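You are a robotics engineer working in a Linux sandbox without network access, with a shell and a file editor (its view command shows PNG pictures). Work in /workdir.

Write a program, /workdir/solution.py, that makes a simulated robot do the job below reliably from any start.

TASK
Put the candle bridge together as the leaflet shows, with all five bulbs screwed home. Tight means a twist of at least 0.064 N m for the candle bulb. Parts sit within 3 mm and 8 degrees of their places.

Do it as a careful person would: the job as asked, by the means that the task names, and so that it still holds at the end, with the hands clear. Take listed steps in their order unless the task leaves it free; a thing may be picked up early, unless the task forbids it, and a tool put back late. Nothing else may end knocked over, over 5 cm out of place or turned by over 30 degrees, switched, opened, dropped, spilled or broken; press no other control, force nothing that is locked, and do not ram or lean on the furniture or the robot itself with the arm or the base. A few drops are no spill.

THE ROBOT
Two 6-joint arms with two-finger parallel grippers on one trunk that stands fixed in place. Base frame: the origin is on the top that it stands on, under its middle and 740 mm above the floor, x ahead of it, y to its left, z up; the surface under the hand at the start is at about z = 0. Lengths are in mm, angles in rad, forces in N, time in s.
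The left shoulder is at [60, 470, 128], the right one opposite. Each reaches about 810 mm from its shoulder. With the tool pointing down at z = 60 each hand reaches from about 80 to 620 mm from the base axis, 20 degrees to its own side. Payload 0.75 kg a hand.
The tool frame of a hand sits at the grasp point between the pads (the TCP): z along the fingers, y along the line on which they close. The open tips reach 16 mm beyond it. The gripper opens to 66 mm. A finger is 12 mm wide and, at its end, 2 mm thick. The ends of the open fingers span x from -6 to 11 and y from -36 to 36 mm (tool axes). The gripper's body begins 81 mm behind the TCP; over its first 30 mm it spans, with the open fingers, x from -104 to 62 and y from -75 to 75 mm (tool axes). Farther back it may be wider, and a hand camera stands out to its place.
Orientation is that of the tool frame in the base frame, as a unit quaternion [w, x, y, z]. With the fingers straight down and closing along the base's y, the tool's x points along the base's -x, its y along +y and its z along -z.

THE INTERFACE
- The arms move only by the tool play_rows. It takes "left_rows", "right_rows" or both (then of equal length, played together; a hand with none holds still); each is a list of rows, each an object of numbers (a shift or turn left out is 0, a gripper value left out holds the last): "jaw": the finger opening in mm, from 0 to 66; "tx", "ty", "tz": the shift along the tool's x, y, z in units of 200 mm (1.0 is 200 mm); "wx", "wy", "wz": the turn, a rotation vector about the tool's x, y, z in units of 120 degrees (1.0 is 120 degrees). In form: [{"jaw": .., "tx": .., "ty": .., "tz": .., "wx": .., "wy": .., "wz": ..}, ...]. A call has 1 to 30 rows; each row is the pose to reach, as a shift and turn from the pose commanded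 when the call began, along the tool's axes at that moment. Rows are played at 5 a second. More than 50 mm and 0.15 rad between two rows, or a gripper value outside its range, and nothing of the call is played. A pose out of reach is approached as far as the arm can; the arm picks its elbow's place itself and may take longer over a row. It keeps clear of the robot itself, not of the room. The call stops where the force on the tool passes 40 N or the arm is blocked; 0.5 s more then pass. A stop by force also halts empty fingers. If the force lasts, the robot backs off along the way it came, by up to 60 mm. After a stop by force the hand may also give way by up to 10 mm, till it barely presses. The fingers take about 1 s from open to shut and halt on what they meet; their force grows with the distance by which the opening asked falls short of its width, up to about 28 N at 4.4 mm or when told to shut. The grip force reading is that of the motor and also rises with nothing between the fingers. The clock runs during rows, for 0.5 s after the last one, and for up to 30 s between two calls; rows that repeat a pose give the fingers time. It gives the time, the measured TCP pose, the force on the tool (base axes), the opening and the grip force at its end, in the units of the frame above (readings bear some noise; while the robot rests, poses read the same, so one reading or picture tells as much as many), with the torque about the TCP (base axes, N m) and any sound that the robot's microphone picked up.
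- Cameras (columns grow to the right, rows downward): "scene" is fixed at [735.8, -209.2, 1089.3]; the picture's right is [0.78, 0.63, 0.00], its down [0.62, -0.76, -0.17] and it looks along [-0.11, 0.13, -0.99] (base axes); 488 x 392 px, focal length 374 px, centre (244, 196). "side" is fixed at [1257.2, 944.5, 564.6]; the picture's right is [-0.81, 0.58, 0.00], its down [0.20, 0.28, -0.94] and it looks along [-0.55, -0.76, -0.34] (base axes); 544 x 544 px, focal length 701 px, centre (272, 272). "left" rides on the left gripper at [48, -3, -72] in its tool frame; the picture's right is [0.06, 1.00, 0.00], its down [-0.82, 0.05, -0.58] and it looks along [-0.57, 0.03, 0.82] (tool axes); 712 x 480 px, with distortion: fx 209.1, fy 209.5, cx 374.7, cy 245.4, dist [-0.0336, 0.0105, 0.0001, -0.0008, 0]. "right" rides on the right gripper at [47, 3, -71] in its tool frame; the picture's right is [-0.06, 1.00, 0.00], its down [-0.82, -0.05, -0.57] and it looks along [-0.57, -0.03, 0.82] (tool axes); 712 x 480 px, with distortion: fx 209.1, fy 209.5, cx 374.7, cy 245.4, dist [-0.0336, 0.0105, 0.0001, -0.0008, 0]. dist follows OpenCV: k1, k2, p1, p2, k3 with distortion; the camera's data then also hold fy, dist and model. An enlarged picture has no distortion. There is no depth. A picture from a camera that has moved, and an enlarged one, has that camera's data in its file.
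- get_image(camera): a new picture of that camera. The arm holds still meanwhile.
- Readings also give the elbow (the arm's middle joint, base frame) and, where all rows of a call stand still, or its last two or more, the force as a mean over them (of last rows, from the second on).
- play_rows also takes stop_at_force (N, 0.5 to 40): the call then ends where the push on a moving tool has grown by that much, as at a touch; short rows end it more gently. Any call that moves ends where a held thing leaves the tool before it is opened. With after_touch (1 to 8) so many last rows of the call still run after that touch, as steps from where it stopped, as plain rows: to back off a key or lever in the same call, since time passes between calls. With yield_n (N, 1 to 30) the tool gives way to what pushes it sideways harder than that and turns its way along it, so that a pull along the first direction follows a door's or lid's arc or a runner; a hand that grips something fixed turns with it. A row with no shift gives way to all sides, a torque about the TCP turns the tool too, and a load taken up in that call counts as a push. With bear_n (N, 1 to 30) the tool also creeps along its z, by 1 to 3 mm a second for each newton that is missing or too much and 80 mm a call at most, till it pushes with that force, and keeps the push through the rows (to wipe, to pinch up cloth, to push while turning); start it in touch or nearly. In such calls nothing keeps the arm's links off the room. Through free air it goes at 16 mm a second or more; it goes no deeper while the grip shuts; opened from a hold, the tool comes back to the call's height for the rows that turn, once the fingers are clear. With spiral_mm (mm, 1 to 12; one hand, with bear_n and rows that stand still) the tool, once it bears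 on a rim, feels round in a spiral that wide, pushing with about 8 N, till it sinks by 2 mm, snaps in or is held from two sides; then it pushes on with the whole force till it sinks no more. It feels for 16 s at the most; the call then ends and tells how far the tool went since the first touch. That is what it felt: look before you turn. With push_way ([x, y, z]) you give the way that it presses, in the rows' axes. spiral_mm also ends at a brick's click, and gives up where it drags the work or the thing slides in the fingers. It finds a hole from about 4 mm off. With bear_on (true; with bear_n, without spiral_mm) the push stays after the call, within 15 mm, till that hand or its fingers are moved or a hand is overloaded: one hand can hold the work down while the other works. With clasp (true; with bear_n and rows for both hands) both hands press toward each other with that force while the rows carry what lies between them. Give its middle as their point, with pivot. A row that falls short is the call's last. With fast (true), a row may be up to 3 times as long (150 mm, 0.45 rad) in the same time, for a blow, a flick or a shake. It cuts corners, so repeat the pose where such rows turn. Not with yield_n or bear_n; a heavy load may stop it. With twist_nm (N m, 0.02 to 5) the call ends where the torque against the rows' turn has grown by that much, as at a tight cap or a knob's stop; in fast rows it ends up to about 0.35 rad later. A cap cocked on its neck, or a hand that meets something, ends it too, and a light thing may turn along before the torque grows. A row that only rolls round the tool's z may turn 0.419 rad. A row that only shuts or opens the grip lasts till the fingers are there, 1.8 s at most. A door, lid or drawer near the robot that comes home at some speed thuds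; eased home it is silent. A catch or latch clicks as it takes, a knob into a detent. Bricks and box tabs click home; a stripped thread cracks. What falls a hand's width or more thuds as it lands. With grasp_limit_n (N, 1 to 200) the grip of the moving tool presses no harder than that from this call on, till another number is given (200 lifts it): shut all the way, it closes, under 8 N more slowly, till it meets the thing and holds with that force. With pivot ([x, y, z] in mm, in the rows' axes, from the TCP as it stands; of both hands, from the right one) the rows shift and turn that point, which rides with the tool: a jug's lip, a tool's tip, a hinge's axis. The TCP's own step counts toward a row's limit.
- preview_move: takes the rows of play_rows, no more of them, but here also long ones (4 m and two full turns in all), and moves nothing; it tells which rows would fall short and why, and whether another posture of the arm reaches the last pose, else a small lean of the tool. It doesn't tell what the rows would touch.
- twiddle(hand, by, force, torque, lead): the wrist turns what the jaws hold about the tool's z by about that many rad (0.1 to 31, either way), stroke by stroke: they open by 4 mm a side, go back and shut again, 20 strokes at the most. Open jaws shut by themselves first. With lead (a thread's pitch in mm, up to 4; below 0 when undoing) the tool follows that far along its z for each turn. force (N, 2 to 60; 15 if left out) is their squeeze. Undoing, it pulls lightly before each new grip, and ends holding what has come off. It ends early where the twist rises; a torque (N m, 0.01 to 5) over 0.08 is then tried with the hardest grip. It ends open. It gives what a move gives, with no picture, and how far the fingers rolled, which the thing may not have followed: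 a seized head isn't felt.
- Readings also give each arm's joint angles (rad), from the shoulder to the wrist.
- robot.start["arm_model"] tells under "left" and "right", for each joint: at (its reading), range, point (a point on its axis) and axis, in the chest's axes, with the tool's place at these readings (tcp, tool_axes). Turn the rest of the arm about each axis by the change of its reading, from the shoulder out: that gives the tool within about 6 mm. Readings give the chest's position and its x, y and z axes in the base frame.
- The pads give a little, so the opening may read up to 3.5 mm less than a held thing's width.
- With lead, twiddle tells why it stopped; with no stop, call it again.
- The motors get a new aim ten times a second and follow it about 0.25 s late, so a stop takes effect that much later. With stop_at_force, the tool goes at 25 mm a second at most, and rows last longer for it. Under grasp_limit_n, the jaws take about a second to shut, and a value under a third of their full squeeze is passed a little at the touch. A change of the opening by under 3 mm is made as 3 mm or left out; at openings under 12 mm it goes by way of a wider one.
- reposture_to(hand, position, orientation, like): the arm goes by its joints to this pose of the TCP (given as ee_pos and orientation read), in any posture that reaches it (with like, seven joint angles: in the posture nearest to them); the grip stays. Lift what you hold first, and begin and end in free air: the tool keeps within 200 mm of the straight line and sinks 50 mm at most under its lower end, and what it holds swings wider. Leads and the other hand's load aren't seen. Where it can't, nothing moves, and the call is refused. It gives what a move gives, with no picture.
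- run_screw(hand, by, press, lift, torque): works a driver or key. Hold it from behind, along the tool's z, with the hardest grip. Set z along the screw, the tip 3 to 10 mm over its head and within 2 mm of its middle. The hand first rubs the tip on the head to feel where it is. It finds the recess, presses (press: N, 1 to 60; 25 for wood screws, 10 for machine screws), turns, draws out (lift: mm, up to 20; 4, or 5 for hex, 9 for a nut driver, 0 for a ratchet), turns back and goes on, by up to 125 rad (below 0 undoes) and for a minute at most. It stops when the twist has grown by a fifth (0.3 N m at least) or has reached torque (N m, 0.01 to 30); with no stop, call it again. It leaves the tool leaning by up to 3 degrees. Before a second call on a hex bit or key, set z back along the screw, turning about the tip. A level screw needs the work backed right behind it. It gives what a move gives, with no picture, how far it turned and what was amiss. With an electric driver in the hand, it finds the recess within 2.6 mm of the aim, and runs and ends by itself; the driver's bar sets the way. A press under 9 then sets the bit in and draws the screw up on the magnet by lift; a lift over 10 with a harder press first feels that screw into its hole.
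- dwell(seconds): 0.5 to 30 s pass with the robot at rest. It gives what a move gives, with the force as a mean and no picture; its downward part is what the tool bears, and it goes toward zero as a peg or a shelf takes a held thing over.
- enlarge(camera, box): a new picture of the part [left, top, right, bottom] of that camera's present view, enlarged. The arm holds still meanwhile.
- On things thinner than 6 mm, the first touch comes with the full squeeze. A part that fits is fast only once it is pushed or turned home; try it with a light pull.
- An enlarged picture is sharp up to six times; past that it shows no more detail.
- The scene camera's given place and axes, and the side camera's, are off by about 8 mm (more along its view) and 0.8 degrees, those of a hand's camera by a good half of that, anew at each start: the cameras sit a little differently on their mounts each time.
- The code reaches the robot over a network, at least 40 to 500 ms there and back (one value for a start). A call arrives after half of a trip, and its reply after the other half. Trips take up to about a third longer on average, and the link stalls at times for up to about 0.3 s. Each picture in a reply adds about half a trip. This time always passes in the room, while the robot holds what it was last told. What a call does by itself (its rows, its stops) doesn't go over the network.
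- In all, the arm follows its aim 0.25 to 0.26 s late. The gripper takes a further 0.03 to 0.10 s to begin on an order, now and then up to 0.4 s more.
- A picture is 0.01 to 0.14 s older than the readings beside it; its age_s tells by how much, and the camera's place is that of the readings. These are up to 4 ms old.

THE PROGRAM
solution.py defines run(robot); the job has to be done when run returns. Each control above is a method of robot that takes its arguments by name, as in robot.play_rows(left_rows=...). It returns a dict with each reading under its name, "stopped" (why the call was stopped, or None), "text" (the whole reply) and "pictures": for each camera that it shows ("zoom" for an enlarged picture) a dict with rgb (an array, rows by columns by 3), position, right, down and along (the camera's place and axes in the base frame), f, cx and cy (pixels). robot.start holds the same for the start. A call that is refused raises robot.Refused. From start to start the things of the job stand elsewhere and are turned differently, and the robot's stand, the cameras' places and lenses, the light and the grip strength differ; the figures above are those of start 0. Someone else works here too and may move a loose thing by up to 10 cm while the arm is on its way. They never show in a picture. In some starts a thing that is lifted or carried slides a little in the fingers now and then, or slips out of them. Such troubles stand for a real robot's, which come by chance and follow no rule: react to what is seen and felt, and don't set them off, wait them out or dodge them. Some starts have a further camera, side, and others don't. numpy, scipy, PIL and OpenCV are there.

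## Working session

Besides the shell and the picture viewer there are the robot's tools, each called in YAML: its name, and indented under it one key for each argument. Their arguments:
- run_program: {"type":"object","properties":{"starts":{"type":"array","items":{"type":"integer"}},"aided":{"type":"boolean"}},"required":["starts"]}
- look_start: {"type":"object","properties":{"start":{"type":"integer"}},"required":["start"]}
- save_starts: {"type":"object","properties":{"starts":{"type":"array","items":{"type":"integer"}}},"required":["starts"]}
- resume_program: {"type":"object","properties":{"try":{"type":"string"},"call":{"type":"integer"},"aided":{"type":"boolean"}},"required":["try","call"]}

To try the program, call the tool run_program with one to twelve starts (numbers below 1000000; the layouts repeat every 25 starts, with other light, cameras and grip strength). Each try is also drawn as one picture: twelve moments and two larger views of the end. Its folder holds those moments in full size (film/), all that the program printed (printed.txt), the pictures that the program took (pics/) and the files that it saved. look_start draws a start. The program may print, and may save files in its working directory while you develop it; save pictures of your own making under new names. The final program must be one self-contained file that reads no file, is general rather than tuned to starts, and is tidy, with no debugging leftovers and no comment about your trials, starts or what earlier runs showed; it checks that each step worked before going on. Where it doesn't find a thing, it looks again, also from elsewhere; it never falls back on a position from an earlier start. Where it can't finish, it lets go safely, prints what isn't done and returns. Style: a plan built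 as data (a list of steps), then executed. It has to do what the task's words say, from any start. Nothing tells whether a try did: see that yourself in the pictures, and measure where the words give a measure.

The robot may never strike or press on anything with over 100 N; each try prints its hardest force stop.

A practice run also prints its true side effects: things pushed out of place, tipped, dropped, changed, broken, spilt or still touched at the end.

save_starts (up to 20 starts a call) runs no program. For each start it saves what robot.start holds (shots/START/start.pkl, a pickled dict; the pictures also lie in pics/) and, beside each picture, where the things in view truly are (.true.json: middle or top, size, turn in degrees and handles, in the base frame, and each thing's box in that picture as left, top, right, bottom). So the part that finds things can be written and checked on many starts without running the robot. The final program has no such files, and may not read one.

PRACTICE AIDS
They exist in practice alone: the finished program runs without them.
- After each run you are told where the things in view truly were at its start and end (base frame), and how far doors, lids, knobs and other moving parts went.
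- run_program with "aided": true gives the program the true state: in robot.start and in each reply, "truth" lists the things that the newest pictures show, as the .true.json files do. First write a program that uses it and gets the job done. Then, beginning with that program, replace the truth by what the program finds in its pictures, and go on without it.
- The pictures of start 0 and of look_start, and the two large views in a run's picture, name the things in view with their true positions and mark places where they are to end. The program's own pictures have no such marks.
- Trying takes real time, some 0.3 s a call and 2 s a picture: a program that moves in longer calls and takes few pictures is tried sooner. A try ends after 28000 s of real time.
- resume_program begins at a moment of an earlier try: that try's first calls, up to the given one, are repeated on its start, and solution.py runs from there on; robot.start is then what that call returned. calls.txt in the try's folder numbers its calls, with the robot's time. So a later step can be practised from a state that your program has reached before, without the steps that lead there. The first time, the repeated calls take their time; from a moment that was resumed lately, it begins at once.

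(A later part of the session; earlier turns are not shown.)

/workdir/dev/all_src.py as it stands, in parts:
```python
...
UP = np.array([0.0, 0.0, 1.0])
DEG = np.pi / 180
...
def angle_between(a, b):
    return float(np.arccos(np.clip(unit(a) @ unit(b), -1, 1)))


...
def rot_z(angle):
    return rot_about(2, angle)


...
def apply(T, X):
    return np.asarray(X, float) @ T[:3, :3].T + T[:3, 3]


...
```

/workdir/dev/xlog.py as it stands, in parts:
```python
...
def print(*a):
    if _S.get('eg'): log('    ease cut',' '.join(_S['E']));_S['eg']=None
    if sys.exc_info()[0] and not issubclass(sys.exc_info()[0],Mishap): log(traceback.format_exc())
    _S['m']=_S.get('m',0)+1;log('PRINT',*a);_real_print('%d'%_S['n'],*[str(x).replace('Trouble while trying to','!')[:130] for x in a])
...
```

```bash
cd /workdir; cat src/g_world.py; W=200 dev/L 034_start208 640 690 | grep -v check_seats; echo; W=200 dev/L 034_start206 1495 1530 | grep -v check_seats
```

```text
# ---------------------------------------------------------------- what is known of the workplace

COUNTS = {'tree': 4, 'cup': 5, 'sleeve': 5, 'bulb': 5}
POST_MOUTHS = [foot + POST_HEIGHT * UP for foot in POST_FEET]
# How far below the mouth of its place a part's foot is: at the least and as a rule when it is let go, and at rest.
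DEPTHS = {'tree': (4.5, 9.0, 12.0), 'cup': (6.0, 22.0, POST_HEIGHT + 0.7), 'sleeve': (10.0, 35.0, POST_HEIGHT - 1.7),
          'bulb': (2.3, 4.2, 4.2)}
STAND_DEPTHS = {'tree': 12.0, 'bulb': 10.3}
BULB_ENGAGED, BULB_HOME = 5.5, 9.7


class Spot:
    """A place for a part: a hole or post of a fixture with the depths below its mouth, or a patch of the table."""

    def __init__(self, kind, fixture, mouth, depths=(0.0, 0.0, 0.0), axis=UP, risk=0.0):
        self.kind, self.fixture, self.mouth, self.axis = kind, fixture, np.array(mouth, float), axis
        (self.enough, self.let_go, self.at_rest), self.risk = depths, risk

    def pose(self, world, depth):
        own = axis_pose(self.mouth - depth * UP, self.axis)
        return world.fixtures[self.fixture] @ own if self.fixture else own


SEATS = {kind: [Spot(kind, 'bridge', mouth, DEPTHS[kind], risk=1.0)
                for mouth in (TREE_HOLES if kind == 'tree' else POST_MOUTHS)] for kind in SHAPES}
STAND_SPOTS = [Spot(kind, 'stand', mouth, (depth,) * 3)
               for kind, depth in STAND_DEPTHS.items() for mouth in STAND_HOLES[kind]]
# On its way from one arm to the other, a tree may wait in an empty socket, where it can lean.
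SOCKET_SPOTS = [Spot('tree', 'bridge', mouth, (7.0, 9.0, 11.0), risk=0.7) for mouth in POST_MOUTHS[1:4]]
SOCKET_LEANS = [(0, 0)] + [(tilt * DEG, bearing * DEG) for tilt in (7, 14) for bearing in range(0, 360, 30)]


class World:
    """The poses of the fixtures and the parts.

    Phantoms were not there on a closer look, snags are grips that failed, and parts were brought to visited spots."""

    def __init__(self, fixtures):
        self.fixtures, self.parts, self.phantoms, self.snags, self.visited = fixtures, [], [], [], []
        self.terrain = Terrain(fixtures)

    def solids(self, *names):
        return [solid for name in names for solid in placed(FIXTURES[name], self.fixtures[name])]

    def screens(self):
        return [(LEAFLET_SPACE, self.fixtures['leaflet']), (BEYOND_TABLE, self.fixtures['edge'])]

    def loose(self, kind=None):
        return [part for part in self.parts if not part.seated and kind in (None, part.kind)]

    def seated(self, kind=None):
        return [part for part in self.parts if part.seated and kind in (None, part.kind)]

    def aboard(self):
        return [part for part in self.parts if part.spot]

    def in_seat(self, seat):
        return next((part for part in self.seated() if part.spot is seat), None)

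    def short_of(self):
        return [kind for kind, count in COUNTS.items() if len(self.trusted(kind)) < count]

    def trusted(self, kind):
        return [part for part in self.parts if part.kind == kind and (part.seated or not part.doubts)]

    def is_covered(self, part):
        return any(other.spot.mouth[1] == part.spot.mouth[1] and other.centre[2] > part.centre[2]
                   for other in self.seated())

    def adopt(self, fixtures):
        """Take in new poses of fixtures; the parts on the bridge ride with it."""
        back = inverse(self.fixtures['bridge'])
        self.fixtures.update(fixtures)
        for part in self.aboard():
            part.T = self.fixtures['bridge'] @ back @ part.T
        self.terrain = Terrain(self.fixtures)

    def is_free(self, spot):
        T = spot.pose(self, spot.at_rest)
        centre, r = apply(T, SHAPES[spot.kind].centre), SHAPES[spot.kind].r
        others = self.parts if spot.kind == 'tree' else self.loose()
        return not self.in_seat(spot) and clearance([part.solid for part in others], centre) > r + 1

    def evidence(self, view, around, radius, screens=()):
        return Evidence(view.around(around, radius + 45, 0.8), self.terrain, self.solids('bridge', 'rack', 'stand'),
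                        self.screens() + list(screens))

    def update(self, view, around, radius, screens=(), phantoms=()):
        """Find anew the parts that a view shows about a point; one that should be there and is not found is doubted."""
        def inside(part):
            return not part.spot and dist(part.centre[:2], around[:2]) < radius

        def rivals(part):
            return [old for old in self.loose()
                    if (old.kind == part.kind and dist(old.centre, part.centre) < 1.6 * old.shape.r)
                    or (old in shown and clearance([part.solid], old.centre) < old.shape.r - 1)]

        evidence = self.evidence(view, around, radius, screens)
        shown = [part for part in self.parts
                 if inside(part) and evidence.shows(part, [other for other in self.parts if other is not part])]
        evidence.explain([part for part in self.parts if part not in shown])
        likely = [Part(spot.kind, spot.pose(self, spot.at_rest), 4.0) for spot in STAND_SPOTS]
        likely += [Part(part.kind, part.T, 0.5) for part in shown]
        found = [part for part in evidence.find(around, radius, filter(inside, likely))
                 if not any(other.kind == part.kind and dist(other.centre, part.centre) < 12 for other in phantoms)
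                 and not any(old.share > 2 * part.share and not old.doubts for old in rivals(part))]
        for part in shown:
            part.doubts += 1
        for part in found:
            for old in rivals(part):
                part.failures = max(part.failures, old.failures)
                self.drop(old)
        self.parts = [part for part in self.parts if part.spot or part.doubts < 3] + found
        for kind, count in COUNTS.items():
            ranked = sorted(self.trusted(kind), key=lambda part: (bool(part.spot), part.share + 0.1 * (part in found)))
            for part in ranked[:-count]:
                self.drop(part)
        return [part for part in found if part in self.parts]

    def find_aboard(self, view):
        """Find again parts of the kinds that are short, at the places on the bridge that such parts were brought to."""
        taken = [part.spot for part in self.aboard()]
        spots = [spot for spot in self.visited if spot.kind in self.short_of() and spot not in taken]
        evidence = self.evidence(view, self.fixtures['bridge'][:3, 3], 215) if spots else None
        for spot in spots:
            T, seated = spot.pose(self, spot.at_rest), spot not in SOCKET_SPOTS
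            poses = [T] if seated else [axis_pose(T[:3, 3], directions(*lean)) for lean in SOCKET_LEANS]
            part = max((evidence.best_near(Part(spot.kind, P)) for P in poses), key=lambda part: part.score)
            if part.score > 0:
                part.T, part.spot, part.seated, part.checked = T if seated else part.T, spot, seated, seated
                self.add(part)

    def review(self, view):
        """With a view of the whole table: forget doubted parts that are not needed; doubt seated ones not seen."""
        self.parts = [part for part in self.parts if part in self.trusted(part.kind) or part.kind in self.short_of()]
        evidence = self.evidence(view, self.fixtures['bridge'][:3, 3], 215) if self.seated() else None
        for part in self.seated():
            score, most = evidence.rate(evidence.best_near(part))
            part.checked &= score > -0.1 * (most + 3)

    def add(self, part):
        self.parts.append(part)
        self.phantoms = [other for other in self.phantoms if dist(other.centre, part.centre) > 30]

    def drop(self, part):
        """Forget a part that is not where it was thought to be."""
        if part in self.parts:
            self.parts.remove(part)
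 640 960 check_grip sleeve True n83/0.83 n83/0.83 [-0.1 -0. -0.1] 0.7
 648 969 ease 46.2/1.1/1/0 35.4/1.0/2/0 26.5/0.9/2/0 17.7/0.8/2/0 8.4/0.7/1/1 0.6/0.4/2/0 -1.5/0.5/0/1 -1.7/0.5/0/2 miss [ 0. 0.5 -1.7] F [-0.6, 2.5, 0.8]
 648 969 let go, foot off rest [-0.2 0.4 2.2] F [-0.6, 2.5, 0.8]
 648 969 before opening Tq [0.18, -0.05, -0.03] F [-0.6, 2.5, 0.8]
 649 970 grip 36 35.7 Tq [0.08, -0.01, -0.06] F [-1.2, 1.2, 0.1]
 651 972 bridge n660 f0.76 l0.48 [-0.7 -1.5 -0.3] [ 0.2 -0.3 -0. ]
 651 972 seats True []
 651 972 TAKE right sleeve [ 732.7 -420. 12. ] tilt88 h48/65 jaw35 > bridge[-20 82] 4.0 cpu66
 655 988 update []
 655 988 pinpoint sleeve n65 f0.88 l0.85 [-0.1 0.7 -0.7] 3.4 [ 732.6 -419.3 11.2] tilt90
 657 991 pinpoint sleeve n131 f0.89 l0.88 [ 0.2 -0. 0. ] 0.4 [ 732.8 -419.3 11.5] tilt90
 663 998 ease 15.3/0.7/1/2 10.0/0.5/2/0 6.2/0.5/1/1 -0.2/0.5/2/0 -0.5/0.3/0/0 miss [-0.3 -0.1 -0.5] F [-0.4, 0.8, 0.8]
 664 1000 grip 0 20.6 Tq [-0.04, -0.08, 0.07] F [-3.3, 0.4, 1.2]
 666 1001 check_grip sleeve True n117/0.87 n117/0.87 [1.2 0.3 0. ] 0.6
 666 1001 INSERT sleeve bridge[-20 82] h49/65 jaw35 q [ 0.7 0.9 0.8 1.1 1.1 -1.5]
 668 1007 check_grip sleeve True n84/0.83 n84/0.83 [-0.1 0.2 -0.1] 0.2
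 668 1007 bridge n0 f0.00 l0.00 [ 0. -0. 0.] [0. 0. 0.]
 668 1007 bridge n0 f0.00 l0.00 [ 0. -0. 0.] [0. 0. 0.]
 669 1007 bridge n0 f0.00 l0.00 [ 0. -0. 0.] [0. 0. 0.]
 669 1007 bridge n0 f0.00 l0.00 [ 0. -0. 0.] [0. 0. 0.]
 669 1007 PRINT Trouble while trying to put a sleeve in place 4: the bridge is not where it was
 670 1009 grip 0 20.6 Tq [-0.03, -0.14, -0.06] F [-2.8, -1.8, -3.8]
 670 1009 INSERT sleeve bridge[-20 82] h49/64 jaw35 q [ 0.8 0.6 1.3 1.2 0.5 -1.5]
 672 1011 check_grip sleeve True n84/0.77 n85/0.78 [-0. -0.1 -0. ] 1.1
 672 1011 bridge n116 f0.73 l0.61 [ 0.5 -0.4 -0.2] [-0. -0. -0.1]
 674 1018 check_grip sleeve True n84/0.79 n83/0.79 [ 0.1 0. -0.1] 0.1
 674 1018 bridge n141 f0.77 l0.67 [ 0.1 -1.6 0.8] [-0. 0.1 -0.1]
 689 1035 ease 8.3/0.5/2/2 7.9/1.3/2/2 7.0/3.4/1/0 6.4/1.9/1/0 6.0/2.0/0/1 5.6/1.6/2/1 5.8/0.3/1/1 3.5/1.8/2/2 2.2/0.4/2/0 2.2/0.2/3/1 1.6/0.4/4/2 0.8/0.8/3/2 -1.0/0.2/2/4 -1.8/0.5/0/5 miss [ 0.5 -0.1
 690 1035 check_grip sleeve True n84/0.79 n85/0.79 [ 0.1 0.3 -0. ] 0.4

1495 2041 settle [-0.2 0. 1.5] calls 2
1496 2041 bridge n523 f0.83 l0.56 [-0.6 0.3 0.6] [ 0.1 -0. -0. ]
1496 2041 bulb_depth bulb n93 f0.76 l0.64 [-0.1 -0.2 -0.8] 1.1
1496 2041 depth 7.83 [428.8 -16. 157.4]
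1500 2044 settle [-0.8 -0.8 1.9] calls 4
1501 2046 grip 0 16.3 Tq [-0.03, -0.03, -0.07] F [-5.3, -4.3, 0.2]
1502 2054 before opening Tq [0.12, -0.11, 0.05] F [-6.6, -11.4, -2.3]
1503 2055 grip 32 32.4 Tq [0.01, 0.04, 0.1] F [-2.5, -6.2, -0.8]
1503 2055 turned 2.16 of 2.16 False off [-1. 1.8 2. ]
1506 2063 settle [ 1.1 0.2 -4. ] calls 2
1507 2063 bridge n545 f0.83 l0.50 [-0.7 0.8 0.4] [ 0.1 -0. 0. ]
1507 2063 bulb_depth bulb n97 f0.72 l0.55 [-0.3 -0.3 -0.5] 1.4
1507 2063 depth 8.30 [428.7 -15.5 157.2]
1511 2066 settle [-0.5 0.6 -9.8] calls 4
1512 2067 grip 0 19.8 Tq [0.0, -0.01, -0.06] F [-0.1, 0.3, 0.2]
1512 2067 PRINT Trouble while trying to screw bulb 3 home: the fingers missed the bulb
1512 2067 before opening Tq [0.0, -0.01, -0.06] F [-0.1, 0.3, 0.2]
1513 2068 grip 30 29.8 Tq [0.06, 0.0, -0.08] F [0.3, 0.2, -1.2]
1513 2068 SCREW bridge[-20 0]
1513 2068 stroke right h19/45 from -239 arc 124
1515 2071 bridge n394 f0.78 l0.45 [0.7 0.1 1.7] [0.2 0.2 0. ]
1515 2071 bulb_depth bulb n82 f0.84 l0.77 [-0.3 -0.1 0.3] 0.3
1515 2071 depth 7.97 [430.1 -16.2 158.5]
1517 2074 settle [-0.3 -0.3 2.3] calls 2
1518 2074 bridge n516 f0.83 l0.46 [-0.1 -0.1 1. ] [0.1 0.1 0. ]
1518 2074 bulb_depth bulb n95 f0.75 l0.67 [-0.2 -0.3 -0.1] 0.6
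1518 2074 depth 8.10 [429.3 -16.4 157.8]
1521 2077 settle [0.3 0. 0. ] calls 3
1522 2078 grip 0 16.4 Tq [0.06, 0.04, -0.03] F [5.7, 5.8, 0.6]
1523 2088 before opening Tq [-0.15, 0.02, 0.13] F [-1.5, -6.9, 0.0]
1524 2089 grip 32 32.4 Tq [0.04, 0.07, 0.06] F [-3.7, -8.0, -2.0]
1524 2089 turned 2.16 of 2.16 False off [-2.5 -1.4 2.9]
1527 2096 settle [ 0.8 0.1 -4.9] calls 2
1528 2096 bridge n542 f0.83 l0.55 [-0.2 -0.4 0.3] [ 0.1 0.3 -0. ]
1528 2096 bulb_depth bulb n98 f0.72 l0.66 [-0.3 -0.3 -0.6] 0.2
1528 2096 depth 8.72 [429.2 -16.7 157.1]
1529 2097 settle [0.3 0.4 0.2] calls 1
1530 2099 grip 0 16.2 Tq [0.14, 0.01, 0.04] F [-1.6, -1.0, 0.5]
```

```bash
cd /workdir/dev; python3 - <<'E'
from lib import *
D=pickle.load(open('t1.pkl','rb'));rows=[]
for e in D:
    v=e['v'];m=apply(e['B'],e['hole']);R=rot_z(np.arctan2(*(m-v['T'][:3,3])[1::-1]));T=v['pose']
    ax=R.T@T[:3,2];err=R.T@(T[:3,3]-m);err0=R.T@(T[:3,3]-apply(e['B0'],e['hole']))
    rows.append([angle_between(v['T'][:3,3]-m,UP)/DEG,*err[:2],*err0[:2],*np.degrees(ax[:2]),e['side']=='left'])
rows=np.array(rows);rows=rows[np.argsort(rows[:,0])]
for lo,hi in((0,30),(30,45),(45,55),(55,62),(62,68),(68,90)):
    k=(rows[:,0]>lo)&(rows[:,0]<=hi)
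    if k.any(): print(lo,hi,k.sum(),'mean',rows[k,1:].mean(0),'sd',rows[k,1:].std(0))
print(rows[rows[:,0]>55])
E
sed -n 200,300p ../src/c_vision.py
```

```text
0 30 6 mean [-0.37  0.13 -0.4   0.03  0.32 -0.05  0.83] sd [0.3  0.38 0.31 0.56 0.94 0.14 0.37]
30 45 5 mean [-0.28 -0.1  -1.02  0.02  0.34  0.19  0.2 ] sd [0.48 0.64 0.32 0.51 0.98 0.31 0.4 ]
45 55 6 mean [ 0.25  0.7  -0.67  0.27  0.12  0.51  0.17] sd [0.8  0.61 0.35 0.34 0.53 0.25 0.37]
55 62 9 mean [ 0.09 -0.02 -0.46  0.07  0.05  0.23  0.67] sd [0.8  0.48 0.48 0.57 1.33 0.4  0.47]
62 68 19 mean [ 0.1   0.13 -0.25  0.26 -0.31 -0.11  0.16] sd [0.95 0.38 0.37 0.45 0.77 0.4  0.36]
68 90 19 mean [-0.16  0.01 -0.54 -0.07 -0.16  0.15  0.79] sd [2.26 0.56 1.42 0.53 1.21 0.46 0.41]
[[57.96 -0.93 -0.44 -1.31 -0.59 -0.57  0.23  1.  ]
 [58.26 -0.59  0.79 -0.73  0.89  0.24  0.36  0.  ]
 [58.31  0.2   0.08 -0.47  0.8  -0.06  0.7   1.  ]
 [59.13  0.64 -0.53 -0.64 -0.5  -1.31 -0.51  1.  ]
 [60.79 -0.58  0.54  0.05  0.29 -0.39  0.26  0.  ]
 [61.03 -0.6  -0.51 -0.78 -0.31  3.61  0.92  1.  ]
 [61.39  0.01 -0.55 -0.65 -0.67 -0.68  0.24  1.  ]
 [61.69  1.15  0.08  0.11  0.26 -0.04 -0.09  1.  ]
 [61.73  1.48  0.33  0.29  0.49 -0.36 -0.    0.  ]
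 [62.96  0.14 -0.28  0.26 -0.52 -1.05 -0.21  0.  ]
 [63.3  -0.75  0.8  -0.4   0.41  0.54  0.    0.  ]
 [63.77 -0.57 -0.02 -0.67  0.28 -0.6  -0.1   1.  ]
 [64.16 -0.56  0.4  -0.04  0.66 -0.6  -0.51  0.  ]
 [64.45  0.72  0.32 -0.39  0.59 -0.01  0.17  0.  ]
 [64.64  0.71  0.09 -0.39 -0.04 -0.91 -0.45  0.  ]
 [65.11  1.61  0.65  0.52  0.75 -1.44 -0.84  0.  ]
 [65.15  1.22  0.02 -0.23  0.74 -1.16 -0.08  0.  ]
 [65.32  0.33 -0.54 -0.19 -0.63 -0.26  0.19  1.  ]
 [65.52  0.01  0.87 -0.16  0.54 -0.56 -0.44  0.  ]
 [65.86 -0.45 -0.01  0.34  0.57 -0.6   0.06  0.  ]
 [66.12  0.74  0.24  0.23  0.02  0.28 -0.35  0.  ]
 [66.38  0.84 -0.04 -0.14  0.25 -0.74 -0.33  0.  ]
 [66.54 -1.3   0.07 -0.63  0.32  0.88  0.35  0.  ]
 [66.99 -0.18  0.34 -0.5   0.66 -0.78 -0.88  0.  ]
 [67.25 -0.85 -0.4  -0.42 -0.42 -0.12  0.12  0.  ]
 [67.63  2.15  0.37 -0.52  0.9   1.39  0.7   0.  ]
 [67.66 -1.4  -0.32 -0.9  -0.04 -1.09  0.27  1.  ]
 [67.94 -0.57 -0.06 -0.5  -0.14  0.89  0.28  0.  ]
 [69.96 -0.53 -0.8   0.04 -0.96  0.   -0.65  1.  ]
 [70.23 -1.95 -0.76 -0.75 -0.17  0.1   0.39  1.  ]
 [72.82 -0.68 -0.09 -0.46  0.09 -0.31 -0.1   1.  ]
 [72.84  1.98  0.7   0.5   0.65 -1.85  0.09  0.  ]
 [72.98  0.21  0.02  0.69  0.07 -1.67 -0.17  1.  ]
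 [73.16  1.18 -0.65 -0.11 -0.49 -0.93  0.12  1.  ]
 [73.36  1.83 -0.5   0.57 -0.36 -1.14  0.39  1.  ]
 [73.42  1.27 -0.27 -0.14  0.69  0.96 -0.03  0.  ]
 [73.43  1.27 -0.56  0.34 -0.6  -1.16  0.07  1.  ]
 [73.96  1.98 -0.15  0.34  0.05 -1.21 -0.    1.  ]
 [74.43  1.71 -0.35  0.27  0.13 -1.76  0.06  1.  ]
 [75.13  1.24  0.63  0.23  0.11 -0.05  0.71  0.  ]
 [75.35 -0.74  0.14 -0.61 -0.23  0.47  0.13  1.  ]
 [75.7   1.88  0.4   1.32  0.45 -0.71  0.69  1.  ]
 [76.51  1.57  0.54 -0.73  0.57  0.3   0.33  0.  ]
 [82.24 -5.44  0.1  -2.75 -1.06  0.76 -0.21  1.  ]
 [83.48 -3.36  1.32 -3.81  0.63  1.32 -0.28  1.  ]
 [84.53 -1.74  0.57 -1.18 -0.1   0.86 -0.14  1.  ]
 [84.88 -4.68 -0.09 -3.97 -0.87  2.99  1.54  1.  ]]

    def edges_near(self, reach, blur):
        """Edge candidates along each normal: their offsets in pixels and their worth (0 where there is none)."""
        side = int(np.ceil(2 * blur))
        steps = np.arange(-reach - side, reach + side + 1, dtype=np.float32)
        along = np.c_[-self.normal[:, 1], self.normal[:, 0]]
        strip = 0
        for slide in (-1.5, 0, 1.5):
            at = (self.uv + slide * along)[:, None] + steps[:, None] * self.normal[:, None]
            strip = strip + cv2.remap(self.view.blurred(blur), at.astype(np.float32), None, cv2.INTER_LINEAR,
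                                      borderMode=cv2.BORDER_REPLICATE) / 3
        n = 2 * reach + 1
        slope = np.linalg.norm(strip[:, 2:] - strip[:, :-2], axis=-1) / 2
        before, here, after = (slope[:, side - 1 + k:side - 1 + k + n] for k in (-1, 0, 1))
        offsets = steps[side:side + n] + np.clip((after - before) / (2 * (2 * here - before - after) + 1e-6), -0.5, 0.5)
        inner, outer = strip[:, :n], strip[:, 2 * side:]
        contrast = np.linalg.norm(np.sqrt(inner + 8) - np.sqrt(outer + 8), axis=-1)
        likeness = paint_likeness(inner)[np.arange(len(strip)), :, self.paint]
        worth = contrast ** 2 / (contrast ** 2 + 0.6) * (0.25 + 0.75 * likeness)
        worth *= np.sqrt(here / (here.max(1, keepdims=True) + 1e-6))
        return offsets, worth * ((here >= before) & (here > after))


class Fit:
    """A twist (about a point) that lays solids onto their edges, with its covariance.

    Of count edge points in sight, a share was found; least is that share for the worst-supported direction."""

    def __init__(self, twist, about, cov, count=0, found=0.0, least=0.0):
        self.twist, self.about, self.cov, self.count, self.found, self.least = twist, about, cov, count, found, least

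    def moved(self, T):
        return nudged(T, self.twist, self.about)


def spread_of(shift, angle):
    """Twist directions scaled by their uncertainty, as columns; each argument is one number or three."""
    scale = np.r_[np.broadcast_to(shift, 3), np.broadcast_to(angle, 3)]
    return np.diag(scale)[:, scale > 0]


def search_edges(outline, about, spread, finest=1):
    """The best twist within the spread, by a coarse-to-fine random search."""
    rng = np.random.default_rng(0)
    motion = outline.motion(about) @ spread
    n = spread.shape[1]
    flat = motion.reshape(-1, n)
    sizes, axes = np.linalg.eigh(flat.T @ flat / len(motion))
    sizes = np.sqrt(np.maximum(sizes, 1e-9))
    motion = (motion @ axes).astype(np.float32)
    size = np.sqrt(np.prod(np.ptp(outline.uv, axis=0) + 1))
    shrink = int(np.clip(min(sizes.max() / 2, size / 14), finest, 8))
    guesses = rng.normal(size=(900, n)) * np.minimum(1, sizes / shrink) * 1.2
    guesses[0] = 0
    while True:
        for scatter in (1.0, 0.5):
            score = outline.scores(np.einsum('nik,gk->gni', motion, guesses.astype(np.float32)), shrink)
            order = np.argsort(-score * np.exp(-0.012 * (guesses ** 2).sum(1)))[:24]
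            best, guesses = guesses[order], np.repeat(guesses[order], 12, 0)
            guesses += rng.normal(size=guesses.shape) * np.minimum(0.6, scatter * shrink / sizes)
            guesses[::12] = best
        if shrink <= finest:
            return spread @ axes @ best[0]
        shrink = max(finest, shrink // 2)


def fit_edges(view, solids, about, spread, screens=(), search=True, blur=1.0, coarse=2):
    """Fit solids, as one rigid body, to a view; spread holds the uncertain twists as columns."""
    twist, n = np.zeros(6), spread.shape[1]
    nothing = Fit(twist, about, spread @ spread.T)
    if search:
        outline = Outline(view, solids, screens, 10.0)
        if len(outline.X) < 8:
            return nothing
        twist = search_edges(outline, about, spread, coarse)
    z = np.linalg.lstsq(spread, twist, rcond=None)[0]
    for reach, widths in ((7, (3.0, 2.0, 1.5)), (4, (1.4, 1.0, 0.8, 0.8))):
        outline = Outline(view, [(shape, nudged(T, spread @ z, about)) for shape, T in solids], screens, 7.0)
        if len(outline.X) < 8:
            return nothing
        rigid = np.einsum('ni,nik->nk', outline.normal, outline.motion(about + (spread @ z)[:3])) @ spread
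        J, (offsets, worth) = np.c_[rigid, outline.leeway()], outline.edges_near(reach, blur)
        step = np.zeros(J.shape[1])
        for width in np.array(widths) * max(1.0, blur):
            share = worth * np.exp(-0.5 * ((offsets - (J @ step)[:, None]) / width) ** 2)
            total = share.sum(1)
            aim = (share * offsets).sum(1) / (total + 1e-9)
            found = total / (total + 0.12)
            information = J.T @ (J * found[:, None]) / width ** 2 + np.eye(len(step))
            step = np.linalg.solve(information, J.T @ (found * aim) / width ** 2 - np.r_[z, 0 * step[n:]])
        z = z + step[:n]
    utmost = rigid.T @ rigid / width ** 2 + np.eye(n)
    least = np.linalg.eigvals(np.linalg.solve(utmost, information[:n, :n])).real.min()
    cov = spread @ np.linalg.inv(information)[:n, :n] @ spread.T
    return Fit(spread @ z, about, cov, len(found), found.mean(), least)
```

```bash
cd /workdir/dev; W=190 ./L 034_start206 465 760 | grep -v check_seats | cut -c1-190 | head -120
```

```text
 469 560 ease 11.0/0.4/0/1 10.9/0.4/0/3 8.4/1.1/1/9 8.4/1.3/1/1 6.9/1.5/2/4 5.1/1.1/2/5 5.1/1.1/2/4 5.1/1.1/3/1 5.1/1.2/3/3 5.1/1.2/4/3 5.1/1.3/5/4 5.0/1.1/1/8 miss [-0.2 -1.1 5. ] F [7.6, -
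 470 560 check_grip tree True n130/0.62 n129/0.61 n126/0.57 n124/0.59 n124/0.60 n105/0.43 n85/0.42 n85/0.34 [0. 0.2 0. ] 0.4
 474 564 check_grip tree True n129/0.64 n130/0.62 n130/0.62 n129/0.63 n130/0.61 n106/0.35 n116/0.42 n113/0.33 [ 0.1 -0.1 -0. ] 0.3
 474 564 bridge n1100 f0.72 l0.51 [-0.7 -1.2 -0.7] [-0.4 0. 0.2]
 485 576 ease 14.2/1.2/1/9 13.9/2.0/1/1 11.2/1.6/0/9 10.7/1.9/1/4 10.5/1.9/1/1 8.0/1.7/1/2 2.6/0.9/1/10 0.6/0.8/1/2 -1.2/0.7/1/5 -1.2/0.7/0/1 miss [-0.5 0.5 -1.2] F [1.0, 0.0, 0.4]
 486 576 check_grip tree True n117/0.57 n111/0.55 n114/0.55 n113/0.55 n122/0.52 n112/0.57 n86/0.34 n87/0.30 [ 0.5 1. -0.3] 1.4
 489 579 ease 2.7/1.7/3/2 -0.8/1.5/4/7 -0.8/1.5/2/8 miss [ 0.1 1.5 -0.8] F [-7.7, 4.1, 2.4]
 489 579 let go, foot off rest [ 1.8 5. -0.7] F [-7.7, 4.1, 2.4]
 489 579 before opening Tq [0.05, -0.03, -0.04] F [-7.7, 4.1, 2.4]
 490 581 grip 32 31.4 Tq [-0.05, 0.03, -0.01] F [-2.8, 1.6, 0.1]
 492 583 bridge n1416 f0.80 l0.65 [1.1 1. 0.2] [ 0. 0. -0.2]
 492 583 seats True []
 492 583 TAKE left tree [469. 277.9 31.1] tilt0 h24/35 jaw31 > bridge[-20 0] 5.4 cpu55
 495 593 update [('tree', [469, 277, 31], 0, 0.78)]
 495 593 pinpoint tree n64 f0.82 l0.72 [-1.9 0.2 1.4] 0.1 [468. 277.3 32.6] tilt0
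 497 594 pinpoint tree n152 f0.82 l0.78 [-0.3 -0.1 -0.2] 0.2 [467.6 277.2 32.3] tilt0
 504 602 ease 17.5/0.7/2/1 12.2/0.6/2/1 7.3/0.1/2/0 1.9/0.9/2/0 -0.5/0.7/2/0 -1.3/2.0/1/0 miss [-1.3 1.6 -1.3] F [0.4, 0.6, 1.0]
 505 604 grip 0 16.6 Tq [0.0, 0.03, 0.02] F [-1.0, 0.5, -0.6]
 507 605 check_grip tree True n134/0.67 n139/0.67 n139/0.67 n138/0.68 n129/0.60 n133/0.45 n169/0.32 n108/0.34 [-1.5 -1.3 0.1] 0.6
 507 605 INSERT tree bridge[-20 0] h24/35 jaw31 q [-0.9 0.5 1.1 -0. 1. 0. ]
 509 609 check_grip tree True n101/0.75 n100/0.74 [ 0.4 -0.5 -0.5] 0.8
 509 609 bridge n584 f0.77 l0.68 [ 0.5 0.1 -1.3] [-0.1 -0.1 -0. ]
 511 612 check_grip tree True n101/0.77 n101/0.77 [ 0.1 -0.1 -0.1] 0.0
 511 612 bridge n746 f0.78 l0.67 [ 0. 0.2 -0.6] [ 0.1 0. -0.1]
 521 622 ease 10.2/0.4/1/8 7.1/0.4/1/10 6.4/0.4/1/8 5.3/0.4/0/6 5.9/0.7/1/8 4.7/0.4/3/7 4.0/0.0/3/7 0.4/0.8/0/6 0.1/0.4/2/7 miss [-0.1 0.4 0.1] F [4.0, -6.1, 2.1]
 522 622 check_grip tree True n93/0.74 n93/0.74 [-0. 0. 0.1] 0.2
 529 629 ease 6.2/0.8/1/3 5.7/0.2/1/4 3.4/0.5/2/4 1.5/0.5/4/3 1.6/1.2/6/3 1.6/1.1/5/6 1.6/1.1/2/5 miss [ 0.5 -0.9 1.6] F [3.4, -4.9, 2.0]
 529 629 let go, foot off rest [ 1.2 -1.2 0. ] F [3.4, -4.9, 2.0]
 529 629 before opening Tq [0.03, 0.11, 0.02] F [3.4, -4.9, 2.0]
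 530 630 grip 32 31.4 Tq [0.09, 0.05, 0.03] F [2.4, -1.5, 1.1]
 532 632 bridge n686 f0.79 l0.64 [-0. 0.1 -0.9] [-0.1 -0. -0.1]
 532 632 seats False []
 532 632 TAKE right tree [429.6 -13.1 169.7] tilt0 h20/35 jaw31 > bridge[ 31 -125] 2.3 cpu58
 535 645 bridge n693 f0.81 l0.61 [ 0.9 0.3 -0.7] [0. 0.1 0. ]
 535 645 pinpoint tree n65 f0.77 l0.65 [ 0.3 -1.5 -0.5] 0.3 [429.9 -14.6 169.2] tilt0
 537 647 pinpoint tree n146 f0.83 l0.79 [ 0.3 0. -0.1] 0.2 [430.2 -14.6 169.1] tilt0
 544 655 ease 14.4/0.2/2/1 9.1/0.2/2/1 4.5/0.6/3/1 1.0/0.6/2/1 -0.5/0.3/2/1 -1.0/0.3/-1/3 miss [-0.2 0.2 -1. ] F [-1.7, -2.7, -1.0]
 545 656 grip 0 16.6 Tq [0.02, -0.1, 0.05] F [-1.3, -2.3, 0.2]
 547 658 check_grip tree True n132/0.68 n132/0.69 n132/0.68 n133/0.69 n125/0.67 n133/0.69 n191/0.28 n114/0.28 [ 0.2 -0.8 -0.4] 0.2
 547 658 INSERT tree bridge[ 31 -125] h19/34 jaw31 q [ 0.5 0.8 1. 0.6 1.4 -1.8]
 549 664 check_grip tree True n95/0.72 n95/0.72 [-0.3 0.4 -0.5] 0.6
 549 664 bridge n414 f0.77 l0.66 [1.1 0.8 0.9] [ 0.2 -0.1 -0. ]
 551 666 check_grip tree True n95/0.72 n95/0.73 [-0.1 -0.1 -0. ] 0.2
 551 666 bridge n263 f0.76 l0.50 [-0.3 -0.5 0.8] [-0.1 0.1 -0. ]
 561 677 ease 12.5/1.2/1/1 7.9/2.8/0/7 7.3/0.6/0/4 5.3/0.7/1/8 4.2/0.6/0/5 3.6/1.1/2/1 3.3/1.4/3/2 -1.3/0.8/2/3 0.5/0.7/-1/9 miss [0.3 0.6 0.5] F [-8.4, -4.4, -1.6]
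 562 677 check_grip tree True n87/0.64 n87/0.64 n86/0.64 n85/0.64 n81/0.65 n85/0.65 n112/0.41 n75/0.35 [-0. 0.1 -0.1] 0.4
 565 680 ease 1.7/0.5/1/5 0.2/0.4/3/4 0.5/0.3/0/2 miss [ 0.3 -0.1 0.5] F [2.6, 0.4, 0.6]
 565 680 let go, foot off rest [ 0.3 -0.6 1.2] F [2.6, 0.4, 0.6]
 565 680 before opening Tq [-0.05, 0.08, -0.01] F [2.6, 0.4, 0.6]
 566 681 grip 32 31.6 Tq [-0.04, 0.04, -0.05] F [1.1, 0.3, 0.0]
 568 683 bridge n420 f0.73 l0.58 [-0.6 -0.2 0.6] [0.6 0.1 0. ]
 568 683 seats True []
 568 683 TAKE left tree [413.4 231.9 23.1] tilt0 h24/0 jaw31 > bridge[ 31 125] 2.4 cpu62
 571 695 update [('tree', [413, 231, 23], 0, 0.45)]
 571 695 pinpoint tree n53 f0.65 l0.37 [0.1 0.3 0.7] 1.5 [413.4 232.2 23.9] tilt1
 573 697 pinpoint tree n110 f0.72 l0.53 [-0.4 0.4 0.1] 1.2 [413. 232.6 23.9] tilt0
 580 704 ease 16.1/0.4/2/1 11.3/0.5/2/1 6.8/0.8/2/0 1.3/0.6/1/0 -0.3/0.4/2/0 -0.4/0.3/0/1 miss [-0.2 0.2 -0.4] F [-1.0, 0.8, -0.4]
 581 706 grip 0 16.6 Tq [0.02, 0.09, -0.01] F [2.1, 0.0, 1.0]
 583 707 check_grip tree True n101/0.74 n104/0.75 [-1.2 0.2 0.2] 0.4
 583 707 INSERT tree bridge[ 31 125] h24/0 jaw31 q [-0.7 0.8 0.9 -0. 1.5 2. ]
 585 711 check_grip tree True n75/0.73 n75/0.72 [0. 0. 0.1] 0.2
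 585 711 bridge n502 f0.81 l0.69 [-1.1 -0.1 -1.3] [0.1 0.2 0.1]
 587 714 check_grip tree True n74/0.69 n73/0.70 n73/0.70 n74/0.69 n73/0.68 n84/0.45 n104/0.33 n66/0.39 [-0.1 0. -0.1] 0.1
 587 714 bridge n397 f0.84 l0.68 [-1.5 -0.1 -0.3] [ 0. -0.2 -0. ]
 606 733 ease 11.9/0.9/1/2 9.3/0.7/1/1 7.7/0.9/1/2 6.1/1.2/1/5 5.5/1.4/8/5 5.3/2.0/4/0 5.3/1.9/3/2 5.3/1.9/4/1 5.3/1.9/5/1 5.2/2.0/5/0 4.8/1.8/8/3 4.2/1.7/7/1 4.2/1.7/6/2 4.1/1.3/4/4 4.0/1.2
 607 733 check_grip tree True n73/0.69 n72/0.69 n74/0.69 n74/0.69 n87/0.44 n83/0.41 n106/0.37 n69/0.41 [ 0. -0. 2.8] 6.1
 611 737 check_grip tree True n78/0.70 n77/0.70 n77/0.70 n76/0.70 n92/0.40 n93/0.41 n86/0.39 n82/0.46 [0.2 0.1 0.6] 0.2
 611 737 bridge n391 f0.84 l0.65 [ 0.2 -0. -0.3] [ 0.1 -0.2 -0. ]
 621 747 ease 14.0/1.7/2/2 9.4/2.2/0/6 7.8/0.6/1/0 7.7/1.0/1/0 6.1/0.6/3/2 6.0/0.8/7/4 5.9/1.1/9/4 5.8/1.8/9/3 5.8/2.2/1/3 miss [ 2.1 -0.8 5.8] F [2.2, -2.1, 1.7]
 622 747 check_grip tree True n73/0.69 n74/0.69 n74/0.68 n74/0.68 n96/0.43 n74/0.45 n91/0.45 n74/0.50 [-0.1 -0.1 -0.1] 1.4
 626 751 check_grip tree True n72/0.67 n71/0.68 n72/0.67 n72/0.67 n87/0.38 n83/0.45 n100/0.40 n73/0.41 [0. 0. 0.] 0.2
 626 751 bridge n384 f0.82 l0.63 [ 0.1 -0.1 -0.5] [ 0. -0.2 0. ]
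 637 763 ease 15.1/0.4/1/0 13.3/1.0/2/1 9.2/1.9/0/4 8.0/0.6/1/0 7.1/1.3/2/1 5.9/0.7/8/6 5.9/0.8/3/2 5.9/0.8/7/2 5.8/0.9/11/2 6.1/0.9/0/1 miss [-0.2 0.9 6.1] F [0.1, 1.8, 0.0]
 638 763 check_grip tree True n73/0.69 n73/0.69 n73/0.69 n73/0.69 n83/0.46 n75/0.47 n82/0.39 n84/0.46 [ 0. -0. 0.2] 0.1
 642 767 check_grip tree True n73/0.65 n74/0.65 n73/0.66 n73/0.65 n87/0.41 n71/0.44 n99/0.38 n75/0.41 [0. 0. 0.1] 0.1
 642 767 bridge n359 f0.80 l0.55 [ 0.2 -0. -1.3] [ 0.3 -0.2 -0. ]
 651 777 ease 12.3/0.7/1/2 9.5/1.1/0/6 8.9/0.3/0/3 6.8/0.8/7/3 6.7/1.1/8/5 6.9/1.4/3/6 6.9/1.4/8/0 6.8/1.7/2/3 miss [ 1.1 -1.2 6.8] F [3.0, -2.6, 2.0]
 652 777 check_grip tree True n71/0.69 n71/0.68 n71/0.69 n72/0.70 n79/0.47 n79/0.43 n94/0.43 n75/0.48 [-0. -0. 0.] 0.1
 656 781 check_grip tree True n74/0.68 n74/0.68 n73/0.68 n74/0.68 n70/0.39 n88/0.47 n101/0.37 n82/0.50 [-0. -0. -0.1] 0.2
 656 781 bridge n390 f0.81 l0.70 [ 0.2 -0.2 -0.1] [-0. -0.3 -0. ]
 666 791 ease 12.9/0.5/1/0 9.4/0.7/0/1 8.9/0.5/1/3 7.7/0.8/1/1 5.8/0.7/2/0 5.5/0.8/9/4 5.6/0.8/8/2 5.5/1.0/11/4 5.5/1.2/3/1 miss [ 1.1 -0.4 5.5] F [1.2, -0.2, 3.6]
 667 791 check_grip tree True n72/0.69 n72/0.69 n72/0.69 n73/0.69 n92/0.49 n78/0.48 n95/0.42 n76/0.46 [0.1 0. 0.4] 0.3
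 671 794 check_grip tree True n73/0.71 n73/0.71 [-0.2 -0. -0.5] 0.2
 671 794 bridge n343 f0.84 l0.74 [ 0.1 0.3 -1. ] [ 0.4 -0.3 -0.1]
 682 806 ease 11.1/1.1/0/8 7.5/1.3/0/7 7.6/2.1/0/1 7.3/2.5/7/6 7.3/2.7/6/6 7.4/2.8/6/6 7.4/3.2/6/8 7.4/3.1/4/1 7.4/3.1/5/2 7.4/3.3/0/1 miss [ 1.5 -2.9 7.4] F [1.0, 0.5, -0.6]
 683 806 check_grip tree True n72/0.67 n72/0.67 n73/0.67 n73/0.66 n79/0.46 n79/0.55 n92/0.45 n75/0.40 [0. 0. 0.1] 0.1
 687 810 check_grip tree True n73/0.69 n73/0.69 n74/0.68 n73/0.69 n74/0.41 n89/0.45 n102/0.31 n74/0.44 [-0. 0. 0.1] 0.2
 687 810 bridge n410 f0.77 l0.65 [ 0.2 -0.1 -0.4] [-0. -0.2 -0. ]
 697 820 ease 13.7/0.4/2/0 12.2/0.8/2/1 9.6/0.8/2/1 8.0/0.5/1/0 6.5/0.1/1/1 6.1/0.3/7/2 6.1/0.6/8/2 5.7/1.7/9/2 5.8/1.9/0/5 miss [ 1.8 -0.3 5.8] F [-5.0, 2.5, 0.2]
 698 820 check_grip tree True n73/0.67 n73/0.67 n76/0.66 n75/0.67 n77/0.54 n87/0.49 n95/0.41 n76/0.45 [0.1 0. 0.5] 2.6
 702 824 check_grip tree True n73/0.64 n75/0.64 n77/0.64 n77/0.64 n85/0.46 n88/0.44 n104/0.36 n81/0.51 [0.1 0. 0.2] 0.1
 702 824 bridge n384 f0.80 l0.66 [ 0.3 0. -0.3] [-0.2 0.1 0.2]
 702 824 INSERT tree bridge[ 31 125] h20/-11 jaw31 q [-0.6 0.8 1. -0.2 1.4 -1.7]
 705 834 check_grip tree True n73/0.77 n75/0.77 [ 0.1 0.1 -0.3] 0.2
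 705 834 bridge n365 f0.80 l0.73 [ 0.7 -0.5 -0.2] [-0. 0.1 0.1]
 707 836 check_grip tree True n73/0.73 n72/0.74 [-0. 0. 0.] 0.2
 707 836 bridge n376 f0.80 l0.73 [ 0.5 -0.6 -0.5] [ 0.1 -0.4 0. ]
 716 846 ease 9.4/1.4/1/4 8.4/0.8/1/2 7.7/1.5/1/1 3.5/0.8/1/3 1.6/0.8/1/1 1.4/0.8/1/3 0.2/0.9/1/1 0.3/0.8/0/6 miss [0.6 0.5 0.3] F [-5.4, 4.4, -0.7]
 717 846 check_grip tree True n74/0.72 n73/0.72 [-0. -0. 0.2] 0.0
 722 851 ease 4.6/1.4/1/7 4.2/1.5/5/2 0.9/1.5/3/5 -1.4/1.6/5/1 -1.5/1.6/3/3 miss [ 1.6 -0. -1.5] F [2.8, -1.3, 3.3]
 722 851 let go, foot off rest [ 2. -0.8 1. ] F [2.8, -1.3, 3.3]
 722 851 before opening Tq [0.09, 0.11, -0.03] F [2.8, -1.3, 3.3]
 723 852 grip 32 31.4 Tq [0.07, 0.05, 0.02] F [4.3, -2.8, 0.4]
 725 854 bridge n433 f0.83 l0.69 [ 0.4 -0.5 -0.6] [ 0. -0.1 0.1]
 725 854 seats False []
 725 854 INSPECT tree
 727 859 bridge n811 f0.82 l0.69 [ 0.7 -0.3 0.4] [-0. -0.1 -0. ]
 727 859 seats True []
 727 859 TAKE right cup [ 333.7 -332.5 11.7] tilt22 h9/35 jaw50 > table[563 -30] 7.2 cpu75
 731 874 update [('cup', [332, -332, 11], 22, 0.59)]
 731 874 pinpoint cup n126 f0.74 l0.57 [-0.2 -0.2 -1.1] 1.7 [ 332.7 -332.7 10.6] tilt21
 733 876 pinpoint cup n292 f0.80 l0.65 [-0.1 -0.1 0.1] 0.2 [ 332.9 -332.9 11.4] tilt21
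 740 883 ease 15.7/1.1/2/0 11.0/0.5/2/0 7.1/0.4/2/1 1.1/0.5/3/1 -0.5/0.3/1/0 -0.5/0.5/0/1 miss [-0.3 -0.4 -0.5] F [0.8, 0.7, 0.4]
 741 885 grip 0 35.0 Tq [-0.02, 0.04, -0.05] F [1.8, 1.0, 0.7]
 743 887 check_grip cup True n259/0.78 n262/0.79 [-0.3 0.7 0.3] 0.2
 743 887 SETDOWN cup table[563 -30] h8/35
 746 895 check_grip cup True n268/0.77 n268/0.77 [-0.1 -0.2 -0.1] 0.1
 753 902 ease 2.7/1.1/2/0 0.7/0.9/2/2 0.7/1.3/2/1 0.5/1.9/2/3 0.4/1.3/4/4 0.6/1.5/0/0 miss [0.3 1.5 0.6] F [-0.6, -0.7, 0.6]
 753 902 let go, foot off rest [0.4 1.5 0.4] F [-0.6, -0.7, 0.6]
 753 902 before opening Tq [-0.05, 0.09, 0.09] F [-0.6, -0.7, 0.6]
```

```bash
cd /workdir/dev; cat zoomv.py; python3 zoomv.py 034_start206 587 607 611 622 638 652 683 717
```

```text
from lib import *
run=sys.argv[1];P=picmap(run);V=pickle.load(open('../runs/%s/views.pkl'%run,'rb'));ims=[]
for n in map(int,sys.argv[2:]):
    v=[v for v in V if v['n']==n and 'kind' in v][-1];b=[v for v in V if v['n']<=n and v['tag']=='bridge'][-1]
    view=View(loadpic(P[n])['rgb'],v['f'],v['middle'],v['T'],v['balance']);sh=SHAPES[v['kind']]
    view=view.around(apply(v['pose'],(0,0,6)),27);view.pixels=np.uint8(255*(view.pixels/255)**.7)
    ims.append(draw(view,[([(sh,v['pose'])],(255,0,255)),(placed(BRIDGE,b['pose']),(0,255,255))],520/view.height,(),str(n),14))
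sheet(ims,4)
```

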